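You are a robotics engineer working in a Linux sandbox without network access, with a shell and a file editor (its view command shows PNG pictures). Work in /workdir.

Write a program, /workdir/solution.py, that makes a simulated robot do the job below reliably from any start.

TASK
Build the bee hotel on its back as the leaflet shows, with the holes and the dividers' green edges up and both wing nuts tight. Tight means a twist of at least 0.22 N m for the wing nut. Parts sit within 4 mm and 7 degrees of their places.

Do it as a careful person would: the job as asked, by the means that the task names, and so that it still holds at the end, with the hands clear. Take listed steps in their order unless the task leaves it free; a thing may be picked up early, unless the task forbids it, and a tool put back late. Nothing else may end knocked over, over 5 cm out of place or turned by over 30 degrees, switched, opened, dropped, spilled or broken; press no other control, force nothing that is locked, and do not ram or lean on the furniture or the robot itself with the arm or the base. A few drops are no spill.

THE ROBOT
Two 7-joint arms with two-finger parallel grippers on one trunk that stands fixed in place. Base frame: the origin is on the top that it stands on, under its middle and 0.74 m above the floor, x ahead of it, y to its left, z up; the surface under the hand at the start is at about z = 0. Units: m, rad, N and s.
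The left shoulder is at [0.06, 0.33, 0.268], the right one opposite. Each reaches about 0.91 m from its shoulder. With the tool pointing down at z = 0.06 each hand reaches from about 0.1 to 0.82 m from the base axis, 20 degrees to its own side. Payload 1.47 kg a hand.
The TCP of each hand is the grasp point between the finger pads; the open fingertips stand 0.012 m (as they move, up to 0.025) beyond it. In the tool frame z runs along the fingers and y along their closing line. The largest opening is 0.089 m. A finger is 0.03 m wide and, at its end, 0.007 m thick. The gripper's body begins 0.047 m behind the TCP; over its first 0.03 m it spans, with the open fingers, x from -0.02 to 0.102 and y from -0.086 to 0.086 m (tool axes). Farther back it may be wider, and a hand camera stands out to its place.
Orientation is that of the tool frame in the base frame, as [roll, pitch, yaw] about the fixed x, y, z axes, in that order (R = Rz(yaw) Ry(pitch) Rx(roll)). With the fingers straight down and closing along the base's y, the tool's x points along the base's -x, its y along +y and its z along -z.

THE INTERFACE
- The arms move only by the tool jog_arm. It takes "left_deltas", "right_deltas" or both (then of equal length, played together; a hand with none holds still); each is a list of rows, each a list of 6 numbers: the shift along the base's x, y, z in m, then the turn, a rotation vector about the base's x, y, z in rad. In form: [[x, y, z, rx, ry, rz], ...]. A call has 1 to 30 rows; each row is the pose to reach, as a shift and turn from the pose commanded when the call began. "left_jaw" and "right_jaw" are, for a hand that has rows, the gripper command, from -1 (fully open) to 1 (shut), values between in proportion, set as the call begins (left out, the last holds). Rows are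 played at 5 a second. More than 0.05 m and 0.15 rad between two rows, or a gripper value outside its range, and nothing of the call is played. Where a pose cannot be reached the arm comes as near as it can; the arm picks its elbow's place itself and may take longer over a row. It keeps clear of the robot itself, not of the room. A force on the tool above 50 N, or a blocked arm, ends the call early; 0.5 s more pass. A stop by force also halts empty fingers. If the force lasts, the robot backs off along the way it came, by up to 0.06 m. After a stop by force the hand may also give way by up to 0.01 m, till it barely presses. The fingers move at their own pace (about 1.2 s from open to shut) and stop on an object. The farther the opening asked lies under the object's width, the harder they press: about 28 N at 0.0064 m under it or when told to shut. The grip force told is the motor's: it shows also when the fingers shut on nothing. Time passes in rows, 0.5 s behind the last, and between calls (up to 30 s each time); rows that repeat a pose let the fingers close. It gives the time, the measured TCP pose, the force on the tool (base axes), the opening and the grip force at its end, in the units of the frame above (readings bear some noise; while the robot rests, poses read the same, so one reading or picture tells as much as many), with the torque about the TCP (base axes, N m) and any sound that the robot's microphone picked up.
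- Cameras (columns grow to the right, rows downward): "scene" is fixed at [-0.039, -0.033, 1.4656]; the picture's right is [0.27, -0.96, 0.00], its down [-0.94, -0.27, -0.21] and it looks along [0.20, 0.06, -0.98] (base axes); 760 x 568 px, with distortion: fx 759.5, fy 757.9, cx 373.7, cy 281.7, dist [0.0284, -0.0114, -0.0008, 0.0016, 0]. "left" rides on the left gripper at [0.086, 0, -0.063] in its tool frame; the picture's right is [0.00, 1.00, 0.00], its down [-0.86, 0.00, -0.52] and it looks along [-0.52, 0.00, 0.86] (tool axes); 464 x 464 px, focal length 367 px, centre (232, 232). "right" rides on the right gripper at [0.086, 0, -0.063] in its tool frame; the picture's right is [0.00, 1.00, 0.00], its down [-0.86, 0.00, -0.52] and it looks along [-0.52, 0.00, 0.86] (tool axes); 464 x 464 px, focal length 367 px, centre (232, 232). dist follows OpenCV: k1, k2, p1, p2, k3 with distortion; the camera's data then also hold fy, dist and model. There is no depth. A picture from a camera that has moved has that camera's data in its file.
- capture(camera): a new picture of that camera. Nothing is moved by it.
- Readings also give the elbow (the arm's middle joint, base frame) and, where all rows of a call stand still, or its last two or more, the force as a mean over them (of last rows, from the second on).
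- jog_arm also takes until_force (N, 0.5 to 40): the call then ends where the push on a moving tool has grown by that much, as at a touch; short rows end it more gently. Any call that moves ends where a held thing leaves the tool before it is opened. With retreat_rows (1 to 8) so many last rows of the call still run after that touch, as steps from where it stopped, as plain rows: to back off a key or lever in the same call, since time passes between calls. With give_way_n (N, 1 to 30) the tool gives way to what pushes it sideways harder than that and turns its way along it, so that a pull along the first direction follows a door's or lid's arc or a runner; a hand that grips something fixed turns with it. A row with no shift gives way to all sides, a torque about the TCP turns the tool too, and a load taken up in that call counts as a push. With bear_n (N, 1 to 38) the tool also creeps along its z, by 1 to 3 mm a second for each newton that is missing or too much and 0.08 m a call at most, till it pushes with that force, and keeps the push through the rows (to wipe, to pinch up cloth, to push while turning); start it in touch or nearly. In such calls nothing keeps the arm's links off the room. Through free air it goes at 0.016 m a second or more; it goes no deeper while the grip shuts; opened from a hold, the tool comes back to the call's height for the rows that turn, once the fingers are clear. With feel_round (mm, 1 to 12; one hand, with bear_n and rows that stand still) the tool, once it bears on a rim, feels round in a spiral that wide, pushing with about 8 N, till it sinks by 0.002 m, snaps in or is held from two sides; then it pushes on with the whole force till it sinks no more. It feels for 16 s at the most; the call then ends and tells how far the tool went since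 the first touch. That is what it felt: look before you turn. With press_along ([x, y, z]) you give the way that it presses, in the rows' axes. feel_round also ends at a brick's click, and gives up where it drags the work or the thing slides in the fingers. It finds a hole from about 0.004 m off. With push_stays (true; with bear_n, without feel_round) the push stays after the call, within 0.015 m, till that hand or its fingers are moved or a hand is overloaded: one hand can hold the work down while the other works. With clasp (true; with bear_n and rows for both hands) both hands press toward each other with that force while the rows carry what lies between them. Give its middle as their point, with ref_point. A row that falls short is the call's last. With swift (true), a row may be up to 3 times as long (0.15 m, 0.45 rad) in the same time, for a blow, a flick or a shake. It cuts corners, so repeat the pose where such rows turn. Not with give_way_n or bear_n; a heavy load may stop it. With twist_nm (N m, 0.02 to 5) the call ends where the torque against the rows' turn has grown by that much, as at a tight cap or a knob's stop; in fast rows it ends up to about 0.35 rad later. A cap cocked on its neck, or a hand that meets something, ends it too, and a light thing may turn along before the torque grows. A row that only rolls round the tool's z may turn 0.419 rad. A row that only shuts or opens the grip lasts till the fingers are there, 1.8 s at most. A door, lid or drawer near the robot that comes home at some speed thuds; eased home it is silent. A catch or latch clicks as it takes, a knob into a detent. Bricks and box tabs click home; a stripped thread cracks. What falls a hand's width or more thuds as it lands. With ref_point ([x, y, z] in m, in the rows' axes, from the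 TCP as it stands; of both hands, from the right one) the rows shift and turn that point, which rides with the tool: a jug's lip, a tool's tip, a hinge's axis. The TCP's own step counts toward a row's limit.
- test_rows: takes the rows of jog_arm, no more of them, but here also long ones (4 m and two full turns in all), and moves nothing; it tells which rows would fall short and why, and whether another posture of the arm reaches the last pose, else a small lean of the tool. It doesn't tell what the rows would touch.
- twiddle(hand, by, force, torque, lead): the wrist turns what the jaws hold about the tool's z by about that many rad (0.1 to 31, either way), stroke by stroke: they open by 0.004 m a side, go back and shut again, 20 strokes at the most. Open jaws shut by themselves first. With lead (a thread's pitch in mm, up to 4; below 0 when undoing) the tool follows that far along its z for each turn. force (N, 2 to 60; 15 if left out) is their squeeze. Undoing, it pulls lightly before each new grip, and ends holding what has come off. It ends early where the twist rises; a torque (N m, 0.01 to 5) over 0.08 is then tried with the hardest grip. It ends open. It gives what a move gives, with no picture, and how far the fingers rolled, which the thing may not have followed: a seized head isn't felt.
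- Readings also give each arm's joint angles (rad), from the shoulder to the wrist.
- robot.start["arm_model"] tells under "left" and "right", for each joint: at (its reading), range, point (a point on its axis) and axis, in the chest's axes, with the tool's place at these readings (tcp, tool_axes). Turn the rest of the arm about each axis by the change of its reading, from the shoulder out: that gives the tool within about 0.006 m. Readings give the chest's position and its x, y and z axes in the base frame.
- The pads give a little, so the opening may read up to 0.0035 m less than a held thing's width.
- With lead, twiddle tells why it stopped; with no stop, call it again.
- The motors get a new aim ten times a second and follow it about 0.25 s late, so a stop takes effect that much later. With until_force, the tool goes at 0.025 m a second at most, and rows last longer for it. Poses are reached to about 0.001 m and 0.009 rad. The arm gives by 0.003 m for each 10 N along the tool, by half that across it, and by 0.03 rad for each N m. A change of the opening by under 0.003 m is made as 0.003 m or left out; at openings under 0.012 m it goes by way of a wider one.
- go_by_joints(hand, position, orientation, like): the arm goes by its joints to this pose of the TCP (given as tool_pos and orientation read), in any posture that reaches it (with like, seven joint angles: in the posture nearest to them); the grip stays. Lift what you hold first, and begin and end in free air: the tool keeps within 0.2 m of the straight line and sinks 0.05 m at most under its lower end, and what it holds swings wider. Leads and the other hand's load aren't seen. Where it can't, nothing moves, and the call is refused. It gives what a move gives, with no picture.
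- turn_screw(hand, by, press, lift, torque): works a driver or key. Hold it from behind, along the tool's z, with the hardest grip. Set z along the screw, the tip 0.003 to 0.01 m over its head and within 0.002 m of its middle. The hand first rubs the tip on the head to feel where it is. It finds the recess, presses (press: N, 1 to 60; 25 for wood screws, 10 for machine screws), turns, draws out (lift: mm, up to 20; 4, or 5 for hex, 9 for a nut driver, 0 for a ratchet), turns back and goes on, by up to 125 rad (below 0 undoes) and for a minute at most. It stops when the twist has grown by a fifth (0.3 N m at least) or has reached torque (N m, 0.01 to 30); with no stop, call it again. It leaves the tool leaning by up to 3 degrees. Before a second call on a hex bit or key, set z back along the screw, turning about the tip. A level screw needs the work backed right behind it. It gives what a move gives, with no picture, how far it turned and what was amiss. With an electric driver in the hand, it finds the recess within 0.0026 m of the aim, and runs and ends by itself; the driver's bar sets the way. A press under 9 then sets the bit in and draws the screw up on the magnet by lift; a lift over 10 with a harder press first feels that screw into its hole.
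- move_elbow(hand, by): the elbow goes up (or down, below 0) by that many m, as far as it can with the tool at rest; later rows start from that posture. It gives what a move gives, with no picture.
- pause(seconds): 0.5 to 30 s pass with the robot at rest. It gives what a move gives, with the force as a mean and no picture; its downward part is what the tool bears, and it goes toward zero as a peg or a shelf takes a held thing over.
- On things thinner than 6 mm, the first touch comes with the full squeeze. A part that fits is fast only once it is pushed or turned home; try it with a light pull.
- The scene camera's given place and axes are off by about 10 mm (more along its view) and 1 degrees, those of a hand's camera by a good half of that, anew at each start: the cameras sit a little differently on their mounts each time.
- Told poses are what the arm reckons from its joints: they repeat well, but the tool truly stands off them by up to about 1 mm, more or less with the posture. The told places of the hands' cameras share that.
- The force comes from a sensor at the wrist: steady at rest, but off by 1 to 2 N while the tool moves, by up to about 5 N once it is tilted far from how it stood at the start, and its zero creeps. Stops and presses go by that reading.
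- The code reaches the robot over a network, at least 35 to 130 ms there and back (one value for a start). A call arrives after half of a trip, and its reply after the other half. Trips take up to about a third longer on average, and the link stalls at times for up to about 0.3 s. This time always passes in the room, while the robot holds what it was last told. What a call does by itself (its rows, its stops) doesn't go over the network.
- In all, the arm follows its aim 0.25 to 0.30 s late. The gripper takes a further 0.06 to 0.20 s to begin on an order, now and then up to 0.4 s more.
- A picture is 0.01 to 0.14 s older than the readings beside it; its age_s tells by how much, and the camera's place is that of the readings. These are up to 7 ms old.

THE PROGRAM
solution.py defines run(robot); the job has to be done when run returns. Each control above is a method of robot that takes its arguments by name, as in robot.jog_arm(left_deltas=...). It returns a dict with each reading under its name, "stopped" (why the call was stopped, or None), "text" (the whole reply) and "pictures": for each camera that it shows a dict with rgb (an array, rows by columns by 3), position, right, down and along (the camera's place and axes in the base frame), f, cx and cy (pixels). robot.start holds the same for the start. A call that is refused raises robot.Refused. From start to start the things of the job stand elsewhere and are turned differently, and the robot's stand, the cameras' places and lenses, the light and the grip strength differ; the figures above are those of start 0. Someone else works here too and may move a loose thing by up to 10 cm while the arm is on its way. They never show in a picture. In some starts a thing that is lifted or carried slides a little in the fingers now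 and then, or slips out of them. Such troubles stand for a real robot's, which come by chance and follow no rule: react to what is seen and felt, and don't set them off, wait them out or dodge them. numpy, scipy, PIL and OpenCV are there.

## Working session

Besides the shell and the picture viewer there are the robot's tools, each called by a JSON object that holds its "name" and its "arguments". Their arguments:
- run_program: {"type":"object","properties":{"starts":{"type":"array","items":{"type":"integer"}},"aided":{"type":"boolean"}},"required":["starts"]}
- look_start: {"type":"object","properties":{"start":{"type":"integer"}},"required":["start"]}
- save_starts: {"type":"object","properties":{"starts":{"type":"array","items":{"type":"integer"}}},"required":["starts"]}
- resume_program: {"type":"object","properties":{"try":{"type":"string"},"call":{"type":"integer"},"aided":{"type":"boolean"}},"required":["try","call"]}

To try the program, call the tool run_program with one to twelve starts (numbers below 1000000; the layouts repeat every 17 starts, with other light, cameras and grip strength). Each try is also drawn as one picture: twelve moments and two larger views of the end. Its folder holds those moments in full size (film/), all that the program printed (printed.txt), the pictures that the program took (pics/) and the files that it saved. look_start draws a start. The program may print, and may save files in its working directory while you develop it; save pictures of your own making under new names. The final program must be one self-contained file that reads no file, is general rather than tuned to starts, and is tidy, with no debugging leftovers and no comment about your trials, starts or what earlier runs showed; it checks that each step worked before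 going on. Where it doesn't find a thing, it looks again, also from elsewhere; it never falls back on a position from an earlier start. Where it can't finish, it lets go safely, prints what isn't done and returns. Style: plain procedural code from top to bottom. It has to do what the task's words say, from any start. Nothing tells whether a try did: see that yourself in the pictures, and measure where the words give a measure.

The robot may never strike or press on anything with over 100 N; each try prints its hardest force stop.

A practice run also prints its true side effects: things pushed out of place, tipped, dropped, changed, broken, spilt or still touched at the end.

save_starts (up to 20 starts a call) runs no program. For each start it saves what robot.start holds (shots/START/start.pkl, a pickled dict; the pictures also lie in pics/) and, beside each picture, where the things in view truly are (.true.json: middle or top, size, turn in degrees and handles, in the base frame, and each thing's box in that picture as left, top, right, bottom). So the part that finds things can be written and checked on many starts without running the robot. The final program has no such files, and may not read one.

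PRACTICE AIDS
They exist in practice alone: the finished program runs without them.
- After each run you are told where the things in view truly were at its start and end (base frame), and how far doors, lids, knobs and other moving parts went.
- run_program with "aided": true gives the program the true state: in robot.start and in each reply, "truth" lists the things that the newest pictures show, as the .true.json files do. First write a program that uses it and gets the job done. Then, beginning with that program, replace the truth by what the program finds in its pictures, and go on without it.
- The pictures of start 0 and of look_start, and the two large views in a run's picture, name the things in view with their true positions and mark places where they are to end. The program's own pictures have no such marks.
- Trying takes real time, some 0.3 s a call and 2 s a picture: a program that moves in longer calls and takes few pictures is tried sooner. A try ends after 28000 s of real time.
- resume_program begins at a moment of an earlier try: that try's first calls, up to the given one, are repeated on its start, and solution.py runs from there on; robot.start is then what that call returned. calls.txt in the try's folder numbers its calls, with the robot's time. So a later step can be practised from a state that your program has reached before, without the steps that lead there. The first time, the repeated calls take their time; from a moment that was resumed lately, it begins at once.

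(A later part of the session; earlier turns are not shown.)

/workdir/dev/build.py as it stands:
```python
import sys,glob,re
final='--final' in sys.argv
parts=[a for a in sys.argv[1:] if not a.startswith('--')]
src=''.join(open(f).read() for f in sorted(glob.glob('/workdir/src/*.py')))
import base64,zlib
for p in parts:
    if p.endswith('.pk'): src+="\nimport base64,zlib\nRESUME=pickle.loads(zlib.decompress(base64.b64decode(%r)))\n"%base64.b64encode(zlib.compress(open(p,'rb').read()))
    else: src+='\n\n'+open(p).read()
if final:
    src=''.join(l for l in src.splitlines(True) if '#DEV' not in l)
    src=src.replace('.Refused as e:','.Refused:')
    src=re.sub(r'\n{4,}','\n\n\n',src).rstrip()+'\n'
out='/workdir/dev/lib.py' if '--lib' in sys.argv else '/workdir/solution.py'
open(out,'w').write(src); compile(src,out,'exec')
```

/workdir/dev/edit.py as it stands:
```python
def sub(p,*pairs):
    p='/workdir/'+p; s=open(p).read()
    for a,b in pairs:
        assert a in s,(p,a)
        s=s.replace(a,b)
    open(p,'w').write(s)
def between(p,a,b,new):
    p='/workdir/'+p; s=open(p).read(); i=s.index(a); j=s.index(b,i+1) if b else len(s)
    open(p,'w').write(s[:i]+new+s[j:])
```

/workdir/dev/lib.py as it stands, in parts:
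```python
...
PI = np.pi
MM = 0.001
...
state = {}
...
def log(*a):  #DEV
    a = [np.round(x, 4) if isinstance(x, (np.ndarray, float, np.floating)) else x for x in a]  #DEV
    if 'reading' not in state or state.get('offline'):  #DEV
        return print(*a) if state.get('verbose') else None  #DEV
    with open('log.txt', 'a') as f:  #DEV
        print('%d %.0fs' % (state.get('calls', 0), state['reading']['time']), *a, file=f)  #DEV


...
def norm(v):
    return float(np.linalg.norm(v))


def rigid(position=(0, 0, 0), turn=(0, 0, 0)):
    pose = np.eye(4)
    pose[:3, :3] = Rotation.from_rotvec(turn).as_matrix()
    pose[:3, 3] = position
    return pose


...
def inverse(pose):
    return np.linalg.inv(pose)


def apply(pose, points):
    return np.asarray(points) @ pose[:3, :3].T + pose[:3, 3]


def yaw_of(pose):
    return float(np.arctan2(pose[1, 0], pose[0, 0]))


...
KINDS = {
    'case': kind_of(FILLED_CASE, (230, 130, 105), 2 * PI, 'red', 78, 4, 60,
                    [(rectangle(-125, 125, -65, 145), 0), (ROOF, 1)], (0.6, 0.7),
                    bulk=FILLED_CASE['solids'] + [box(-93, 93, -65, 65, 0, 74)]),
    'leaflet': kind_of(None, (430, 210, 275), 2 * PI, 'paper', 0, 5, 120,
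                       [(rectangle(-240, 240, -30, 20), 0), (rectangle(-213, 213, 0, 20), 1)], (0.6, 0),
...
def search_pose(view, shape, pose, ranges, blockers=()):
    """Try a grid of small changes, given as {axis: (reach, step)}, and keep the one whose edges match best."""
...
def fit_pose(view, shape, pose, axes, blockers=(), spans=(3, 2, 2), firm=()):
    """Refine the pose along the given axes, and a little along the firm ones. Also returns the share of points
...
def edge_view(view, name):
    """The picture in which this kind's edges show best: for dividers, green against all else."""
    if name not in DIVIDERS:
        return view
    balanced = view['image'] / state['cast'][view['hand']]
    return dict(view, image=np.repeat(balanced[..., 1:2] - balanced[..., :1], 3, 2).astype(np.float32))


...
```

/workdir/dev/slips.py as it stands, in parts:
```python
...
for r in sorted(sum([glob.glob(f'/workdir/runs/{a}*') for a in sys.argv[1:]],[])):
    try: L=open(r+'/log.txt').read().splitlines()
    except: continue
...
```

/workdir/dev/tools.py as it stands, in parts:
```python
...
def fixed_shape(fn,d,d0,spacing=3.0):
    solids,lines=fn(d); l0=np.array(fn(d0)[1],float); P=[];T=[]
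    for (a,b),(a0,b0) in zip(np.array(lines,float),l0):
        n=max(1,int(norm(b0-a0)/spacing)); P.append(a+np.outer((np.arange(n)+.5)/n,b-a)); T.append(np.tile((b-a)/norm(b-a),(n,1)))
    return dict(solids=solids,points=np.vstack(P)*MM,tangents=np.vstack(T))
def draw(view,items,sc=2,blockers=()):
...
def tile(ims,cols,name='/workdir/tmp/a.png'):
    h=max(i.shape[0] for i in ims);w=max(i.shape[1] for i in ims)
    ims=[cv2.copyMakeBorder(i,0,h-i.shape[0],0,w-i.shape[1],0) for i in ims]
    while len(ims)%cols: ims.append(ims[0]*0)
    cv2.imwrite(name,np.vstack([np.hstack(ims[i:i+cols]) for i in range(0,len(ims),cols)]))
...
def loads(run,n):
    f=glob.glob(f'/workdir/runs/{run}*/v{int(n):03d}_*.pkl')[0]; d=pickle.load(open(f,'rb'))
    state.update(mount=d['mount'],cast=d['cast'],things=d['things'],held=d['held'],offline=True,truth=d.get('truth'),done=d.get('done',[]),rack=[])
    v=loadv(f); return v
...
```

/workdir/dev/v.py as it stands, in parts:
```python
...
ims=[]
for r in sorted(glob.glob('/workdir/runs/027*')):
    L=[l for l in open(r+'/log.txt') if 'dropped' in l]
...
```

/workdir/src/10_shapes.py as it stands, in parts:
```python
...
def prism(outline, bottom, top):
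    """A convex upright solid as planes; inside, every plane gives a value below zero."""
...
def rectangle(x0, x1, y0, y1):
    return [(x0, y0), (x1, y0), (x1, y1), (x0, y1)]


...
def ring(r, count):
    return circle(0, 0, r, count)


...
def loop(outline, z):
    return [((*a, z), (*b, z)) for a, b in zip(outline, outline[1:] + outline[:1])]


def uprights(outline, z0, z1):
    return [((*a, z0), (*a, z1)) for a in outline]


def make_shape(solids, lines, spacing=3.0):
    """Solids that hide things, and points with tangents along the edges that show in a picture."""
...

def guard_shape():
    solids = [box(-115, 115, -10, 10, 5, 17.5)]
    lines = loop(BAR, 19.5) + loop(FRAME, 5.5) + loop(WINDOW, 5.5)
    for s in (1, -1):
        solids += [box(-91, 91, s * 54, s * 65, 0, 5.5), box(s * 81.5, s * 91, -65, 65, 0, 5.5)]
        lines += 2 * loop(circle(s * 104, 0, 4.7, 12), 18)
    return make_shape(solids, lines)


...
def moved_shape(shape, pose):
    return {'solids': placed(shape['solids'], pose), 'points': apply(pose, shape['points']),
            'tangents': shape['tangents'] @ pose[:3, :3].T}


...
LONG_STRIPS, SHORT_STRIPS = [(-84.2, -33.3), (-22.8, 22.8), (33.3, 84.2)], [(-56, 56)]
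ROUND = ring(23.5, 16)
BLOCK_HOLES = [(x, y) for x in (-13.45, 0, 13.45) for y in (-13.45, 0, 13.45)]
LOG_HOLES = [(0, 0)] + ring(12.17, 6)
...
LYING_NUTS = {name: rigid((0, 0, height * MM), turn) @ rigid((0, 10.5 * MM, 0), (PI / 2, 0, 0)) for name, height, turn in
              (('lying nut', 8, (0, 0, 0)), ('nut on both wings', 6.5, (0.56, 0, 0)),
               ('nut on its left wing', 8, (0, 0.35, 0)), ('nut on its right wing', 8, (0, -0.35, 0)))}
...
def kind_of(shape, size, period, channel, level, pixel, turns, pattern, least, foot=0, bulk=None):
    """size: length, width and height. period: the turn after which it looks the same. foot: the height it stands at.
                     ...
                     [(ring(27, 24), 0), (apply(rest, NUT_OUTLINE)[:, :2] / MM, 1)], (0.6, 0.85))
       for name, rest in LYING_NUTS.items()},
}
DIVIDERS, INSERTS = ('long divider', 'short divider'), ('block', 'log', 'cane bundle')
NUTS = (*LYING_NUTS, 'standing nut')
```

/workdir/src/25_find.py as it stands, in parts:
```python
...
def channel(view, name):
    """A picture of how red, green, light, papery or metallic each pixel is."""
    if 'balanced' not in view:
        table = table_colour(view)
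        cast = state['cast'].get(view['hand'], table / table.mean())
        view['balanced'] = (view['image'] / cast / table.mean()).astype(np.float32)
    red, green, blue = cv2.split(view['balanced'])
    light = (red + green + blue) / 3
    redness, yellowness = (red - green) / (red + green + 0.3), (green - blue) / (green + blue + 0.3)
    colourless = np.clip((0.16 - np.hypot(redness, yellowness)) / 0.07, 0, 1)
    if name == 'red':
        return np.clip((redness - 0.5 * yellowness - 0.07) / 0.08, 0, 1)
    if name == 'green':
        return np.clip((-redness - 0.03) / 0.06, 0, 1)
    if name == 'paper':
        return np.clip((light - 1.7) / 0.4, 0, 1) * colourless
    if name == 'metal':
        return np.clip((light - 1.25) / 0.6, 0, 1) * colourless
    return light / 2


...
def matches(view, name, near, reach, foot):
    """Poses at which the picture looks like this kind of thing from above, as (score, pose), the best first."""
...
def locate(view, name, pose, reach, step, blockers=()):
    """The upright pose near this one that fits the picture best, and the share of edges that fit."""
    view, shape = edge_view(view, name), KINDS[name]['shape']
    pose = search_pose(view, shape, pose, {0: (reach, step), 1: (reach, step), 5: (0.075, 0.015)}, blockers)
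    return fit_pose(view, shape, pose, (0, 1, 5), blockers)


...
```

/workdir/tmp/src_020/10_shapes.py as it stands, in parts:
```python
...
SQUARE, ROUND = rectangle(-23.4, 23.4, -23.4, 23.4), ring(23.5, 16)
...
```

View /workdir/tmp/a.png

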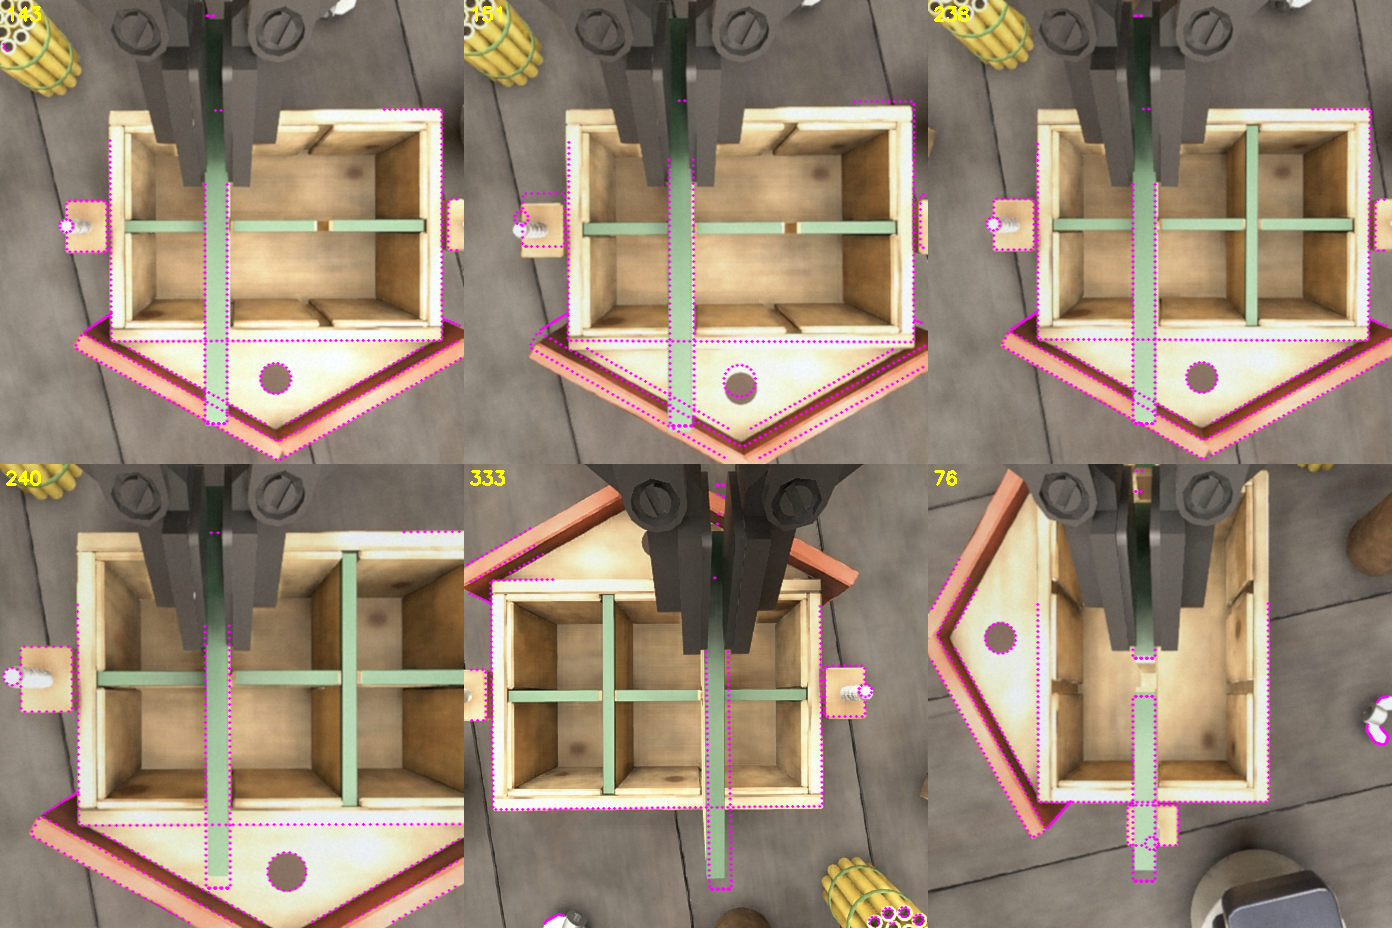

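```bash
cd /workdir/dev && cat > x1.py <<'EOF'
from tools import *
import re
def near_end(view):
    held=state['held']; name=held['kind']; shape=KINDS[name]['shape']
    outer=apply(held['grip'],shape['points'])[:,0]>0.035
    shape=dict(shape,points=shape['points'][outer],tangents=shape['tangents'][outer])
    start=view['tool']@held['grip']; view=edge_view(view,name)
    pose,share=fit_pose(view,shape,start,(1,5),spans=(4,3))
    pose=search_pose(view,shape,pose,{0:(0.014,0.0005)})
    pose,share=fit_pose(view,shape,pose,(0,1,5))
    return inverse(start)@pose,share,start
rows=[]
for r in sorted(glob.glob('/workdir/runs/02[468]_*')):
    L=open(r+'/log.txt').read().splitlines(); first=False
    for l in L:
        w=l.split()
        if len(w)>3 and w[2]=='pick': first='divider' in l; lean=float(w[-1])
        if first and 'in hand' in l:
            first=False; v=loads(r.split('/')[-1]+'/../'+r.split('/')[-1],int(w[0]))
            c,share,start=near_end(v); name=state['held']['kind']
            mid=apply(start,(0,0,0.033)); t=min([t for t in v['truth'] if name in t['name']],key=lambda t:norm(t['centre']-mid))
            d=(t['centre']-mid)/MM
            rows.append((c[0,3]/MM,r.split('/')[-1],w[0],name[:5],round(lean,2),round(share,2),round(c[1,3]/MM,1),round(np.degrees(yaw_of(c)),1),d.round(1),t['tilt']))
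rows.sort(key=lambda r:r[0])
for i,r in enumerate(rows):
    if abs(r[0])>0.55 or r[-1]>0 or abs(r[-2][2])>1.6 or r[4]<0.55: print('%.2f'%r[0],*r[1:])
print(len(rows),np.percentile([r[0] for r in rows if r[-1]==0],[0,10,50,90,100]),np.percentile([r[5] for r in rows if r[-1]==0],[0,10,50]))
EOF
python3 x1.py
```

```text
-11.45 028_start19 120 short 0.55 0.53 -0.1 -0.3 [ -5.4  -0.2 -17.5] 5
-6.62 028_start21 78 long  0.55 0.56 0.2 -0.2 [  0.2  -1.  -18.2] 1
-4.52 026_start16 120 short 0.55 0.93 -0.0 -0.1 [ 1.3  0.4 -7.9] 8
-3.09 028_start23 200 short 0.55 0.8 0.7 -0.3 [-0.2 -1.8 -3.4] 3
-2.99 028_start23 76 long  0.55 0.96 0.2 0.1 [-0.3 -0.6 -5.8] 2
-2.96 028_start23 333 short 0.55 0.51 -0.2 -0.6 [ -1.   -3.4 -14.7] 8
-2.29 028_start21 100 short 0.55 0.96 0.1 -0.1 [-0.  -1.4 -3.8] 4
-1.56 026_start16 225 short 0.55 1.0 0.0 -0.0 [ 0.1  0.3 -3.4] 5
-1.15 026_start4 78 long  0.55 0.89 0.1 -0.1 [-0.8  0.8  0.1] 0
-1.07 028_start27 98 short 0.55 0.99 0.1 -0.0 [-1.3  0.6 -0.4] 0
-1.02 024_start16 76 long  0.55 0.81 -0.1 0.1 [ 1.  -0.5 -0.8] 1
-0.91 024_start10 77 long  0.55 1.0 0.1 -0.1 [ 1.  -0.7 -0.1] 0
-0.87 024_start13 78 long  0.55 1.0 -0.1 0.2 [ 0.4 -0.8 -0.5] 0
-0.72 026_start9 98 short 0.55 1.0 0.1 0.0 [-0.3 -0.3  0.2] 0
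-0.60 028_start27 76 long  0.55 1.0 -0.1 0.2 [ 0.5 -0.   0.1] 0
-0.57 028_start21 187 short 0.55 1.0 -0.0 0.1 [ 0.8 -1.4 -0.2] 0
-0.57 028_start19 98 short 0.55 0.96 0.0 0.0 [-0.4 -0.1 -0.6] 0
0.00 024_start11 122 short 0.55 1.0 0.0 0.0 [-1.  -0.1 -0.1] 1
0.56 028_start18 129 short 0.55 0.93 0.1 0.0 [ 0.7 -0.4 -0.2] 0
0.59 028_start28 78 long  0.55 0.97 -0.1 0.1 [-0.6 -0.6  1.1] 0
0.60 028_start23 386 short 0.55 0.98 0.1 0.1 [ 0.4  0.8 -0.3] 0
0.61 028_start17 122 short 0.55 1.0 0.2 -0.0 [-0.1 -0.2  0.3] 0
0.62 028_start24 120 short 0.55 0.98 0.1 0.1 [-1.3  0.8  1.2] 0
0.65 028_start21 157 short 0.55 0.99 -0.0 0.1 [ 0.5  0.  -0.3] 0
2.05 028_start23 285 short 0.55 0.67 -0.0 0.2 [0.6 0.8 1.1] 0
4.81 028_start25 98 long  0.55 0.9 0.4 -0.2 [ -0.4  -0.5 -11.9] 2
80 [-1.15383764 -0.56903575 -0.08000699  0.55022245  2.04990316] [0.67  0.946 1.   ]
```

```bash
cd /workdir && cp -r src tmp/src_028 && cd dev && cat > e.py <<'EOF'
from edit import *
# ---------------- shapes
sub('src/10_shapes.py',('''def guard_shape():''','''def plain_shape(outline):
    """An insert by its outer edges; a round one has none along its sides."""
    lines = loop(outline, 65) + loop(outline, 0) + (uprights(outline, 2, 63) if len(outline) == 4 else [])
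    return make_shape([prism(outline, 0, 65)], lines, 2.0)


def lying_shape(outline):
    """An insert on its side, with its holes toward x. From above, a round one is bounded by its flanks."""
    shape = plain_shape(outline)
    if len(outline) > 4:
        flanks = uprights([(0, 23.5), (0, -23.5)], 2, 63)
        shape = make_shape([prism(ring(21, 16), 0, 65)], loop(outline, 65) + loop(outline, 0) + flanks, 2.0)
    return moved_shape(shape, LYING_INSERT)


def guard_shape():'''),
('''ROUND = ring(23.5, 16)
''','''ROUND, SQUARE = ring(23.5, 16), rectangle(-23.5, 23.5, -23.5, 23.5)
OUTLINES = {'block': SQUARE, 'log': ROUND, 'cane bundle': ROUND}
LYING_INSERT = rigid((-32.5 * MM, 0, 23.5 * MM), (0, PI / 2, 0))
'''),
('''       for name, rest in LYING_NUTS.items()},
}''','''       for name, rest in LYING_NUTS.items()},
    **{'lying ' + name: kind_of(lying_shape(outline), (65, 47, 47), PI, 'wood', 35, 2.5, 24,
                                [(rectangle(-45, 45, -36, 36), 0), (rectangle(-34, 34, -25, 25), 1)], (0.5, 0.55))
       for name, outline in OUTLINES.items()},
    **{'upturned ' + name: kind_of(plain_shape(outline), (47, 47, 65), PI / 2, 'wood', 55, 2.5, 12 if name == 'block' else 1,
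                                   [(np.multiply(outline, 1.55), 0), (np.multiply(outline, 1.06), 1)], (0.5, 0.55),
                                   bulk=[prism(outline, 0, 65)])
       for name, outline in OUTLINES.items()},
}'''),
('''NUTS = (*LYING_NUTS, 'standing nut')
''','''LYING_INSERTS, UPTURNED_INSERTS = [tuple(how + name for name in INSERTS) for how in ('lying ', 'upturned ')]
FALLEN_INSERTS = LYING_INSERTS + UPTURNED_INSERTS
NUTS = ('standing nut', *LYING_NUTS)
ATTITUDES = {'standing nut': NUTS, **{name: (name, 'lying ' + name, 'upturned ' + name) for name in INSERTS}}
'''))
sub('src/25_find.py',('''how red, green, light, papery or metallic each''','''how red, green, light, papery, metallic or like wood each'''),
('''    return light / 2
''','''    if name == 'wood':
        return np.clip(np.maximum((redness + yellowness - 0.08) / 0.08, (light - 1.9) / 0.5), 0, 1)
    return light / 2
'''))
EOF
python3 e.py && python3 build.py --lib && cat > x2.py <<'EOF'
from tools import *
import re,time
ims=[]
for r in sorted(glob.glob('/workdir/runs/027*')):
    L=[l for l in open(r+'/log.txt') if 'dropped' in l]
    ns=sorted(int(re.search(r'v(\d+)_',f)[1]) for f in glob.glob(r+'/v*pkl'))
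    for l in L:
        name=' '.join(l.split('[')[0].split()[3:]); n=int(l.split()[0])
        if name not in INSERTS: continue
        for j,k in enumerate([k for k in ns if k<=n][-3:]):
            v=loads(r.split('/')[-1]+'/../'+r.split('/')[-1],k)
            ts=[t for t in v['truth'] if name in t['name'] and t['tilt']>20]
            if not ts: continue
            t=ts[0]; out=[]
            for kind in ATTITUDES[name][1:]:
                for score,pose in matches(v,kind,None,0,0):
                    d=norm(pose[:2,3]-t['centre'][:2])
                    if d<0.03:
                        step=1.25*MM
                        p,share=locate(v,kind,pose,8*step,step)
                        out.append('%s s%.2f d%.0f e%.2f d%.1f'%(kind[:3],score,d/MM,share,norm(p[:2,3]-t['centre'][:2])/MM))
            print(r[-7:],k,name[:5],t['tilt'],t['centre'][2],' | '.join(out))
            if j==0: ims.append(np.hstack([v['rgb'][::2,::2,::-1],np.repeat((channel(v,'wood')[::2,::2,None]*255).astype(np.uint8),3,2)]))
tile(ims,3)
EOF
python3 x2.py
```

```text
_start0 121 block 90 0.032 
_start0 124 block 90 0.032 
_start0 127 block 90 0.032 
_start0 143 log 90 0.024 lyi s0.91 d1 e0.83 d0.4 | upt s0.70 d8 e0.38 d9.0
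_start0 146 log 90 0.024 lyi s0.86 d4 e0.79 d0.7 | upt s0.71 d24 e0.27 d36.8 | upt s0.69 d5 e0.42 d0.6
_start0 149 log 90 0.024 lyi s0.88 d2 e0.78 d0.6 | upt s0.71 d5 e0.43 d2.6 | upt s0.65 d25 e0.33 d22.3
start12 140 log 180 0.033 lyi s0.86 d2 e0.30 d11.1 | upt s0.77 d1 e0.88 d1.0
start12 143 log 180 0.033 lyi s0.69 d5 e0.16 d14.1 | upt s0.97 d0 e0.71 d0.5
start12 146 log 180 0.033 lyi s0.78 d7 e0.43 d9.4 | upt s0.76 d1 e0.72 d2.9
start12 162 cane  90 0.024 lyi s0.94 d1 e0.88 d0.6 | upt s0.72 d14 e0.37 d10.2 | upt s0.61 d16 e0.33 d11.0
start12 165 cane  90 0.024 lyi s0.83 d6 e0.77 d0.3 | upt s0.71 d10 e0.49 d11.3 | upt s0.69 d28 e0.45 d21.8
start12 168 cane  90 0.024 lyi s0.95 d3 e0.95 d0.7 | upt s0.71 d13 e0.39 d14.8
start14 146 log 90 0.024 lyi s0.93 d3 e0.71 d1.2 | upt s0.71 d11 e0.25 d7.5
start14 149 log 90 0.024 lyi s0.84 d4 e0.60 d1.2 | upt s0.72 d26 e0.22 d17.0 | upt s0.70 d6 e0.29 d2.2
start14 152 log 90 0.024 lyi s0.91 d2 e0.67 d1.6 | upt s0.71 d4 e0.28 d2.9
_start2 123 block 180 0.033 lyi s0.74 d4 e0.39 d3.2 | upt s0.64 d11 e0.92 d0.1
_start2 126 block 180 0.033 lyi s0.67 d12 e0.47 d1.2 | upt s0.72 d30 e0.48 d18.6
_start2 129 block 180 0.033 lyi s0.77 d1 e0.46 d6.9 | upt s0.92 d2 e1.00 d0.4
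_start2 146 log 90 0.032 lyi s0.67 d3 e0.75 d2.5 | upt s0.53 d12 e0.36 d12.4
_start2 149 log 90 0.032 lyi s0.62 d1 e0.63 d5.2
_start2 152 log 90 0.032 lyi s0.56 d18 e0.34 d16.0 | upt s0.50 d22 e0.40 d10.7
_start2 169 cane  90 0.031 
_start2 172 cane  90 0.031 
_start2 175 cane  90 0.031 
_start5 118 block 90 0.024 lyi s0.91 d2 e1.00 d0.5 | upt s0.77 d14 e0.41 d12.2 | upt s0.56 d15 e0.42 d2.3
_start5 121 block 90 0.024 
_start5 124 block 90 0.024 lyi s0.79 d1 e0.90 d0.9 | upt s0.70 d17 e0.40 d14.2
_start5 141 log 180 0.033 lyi s0.75 d8 e0.36 d12.5 | upt s0.79 d2 e0.55 d1.0
_start5 144 log 180 0.033 lyi s0.73 d3 e0.38 d1.0 | upt s0.64 d24 e0.26 d8.1
_start5 147 log 180 0.033 lyi s0.70 d7 e0.44 d10.2 | upt s0.89 d2 e0.68 d0.6
_start7 124 block 90 0.024 lyi s0.80 d2 e0.99 d0.9 | upt s0.76 d11 e0.47 d10.6 | upt s0.62 d25 e0.41 d32.3
_start7 127 block 90 0.024 lyi s0.78 d11 e0.96 d1.1
_start7 130 block 90 0.024 lyi s0.82 d2 e0.93 d0.2 | upt s0.78 d5 e0.52 d4.1
_start7 146 log 180 0.033 lyi s0.70 d6 e0.28 d14.3 | upt s0.89 d2 e0.75 d0.5
_start7 149 log 180 0.033 lyi s0.87 d3 e0.34 d0.7 | upt s0.76 d2 e0.68 d1.5
_start7 152 log 180 0.033 lyi s0.74 d2 e0.19 d13.6 | upt s0.89 d3 e0.64 d0.6
_start7 169 cane  90 0.024 lyi s0.93 d2 e0.92 d0.5 | upt s0.71 d10 e0.53 d8.0
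_start7 172 cane  90 0.024 lyi s0.92 d4 e0.82 d0.7 | upt s0.70 d11 e0.32 d11.6
_start7 175 cane  90 0.024 lyi s0.95 d4 e0.72 d0.8 | upt s0.71 d15 e0.36 d14.7
```

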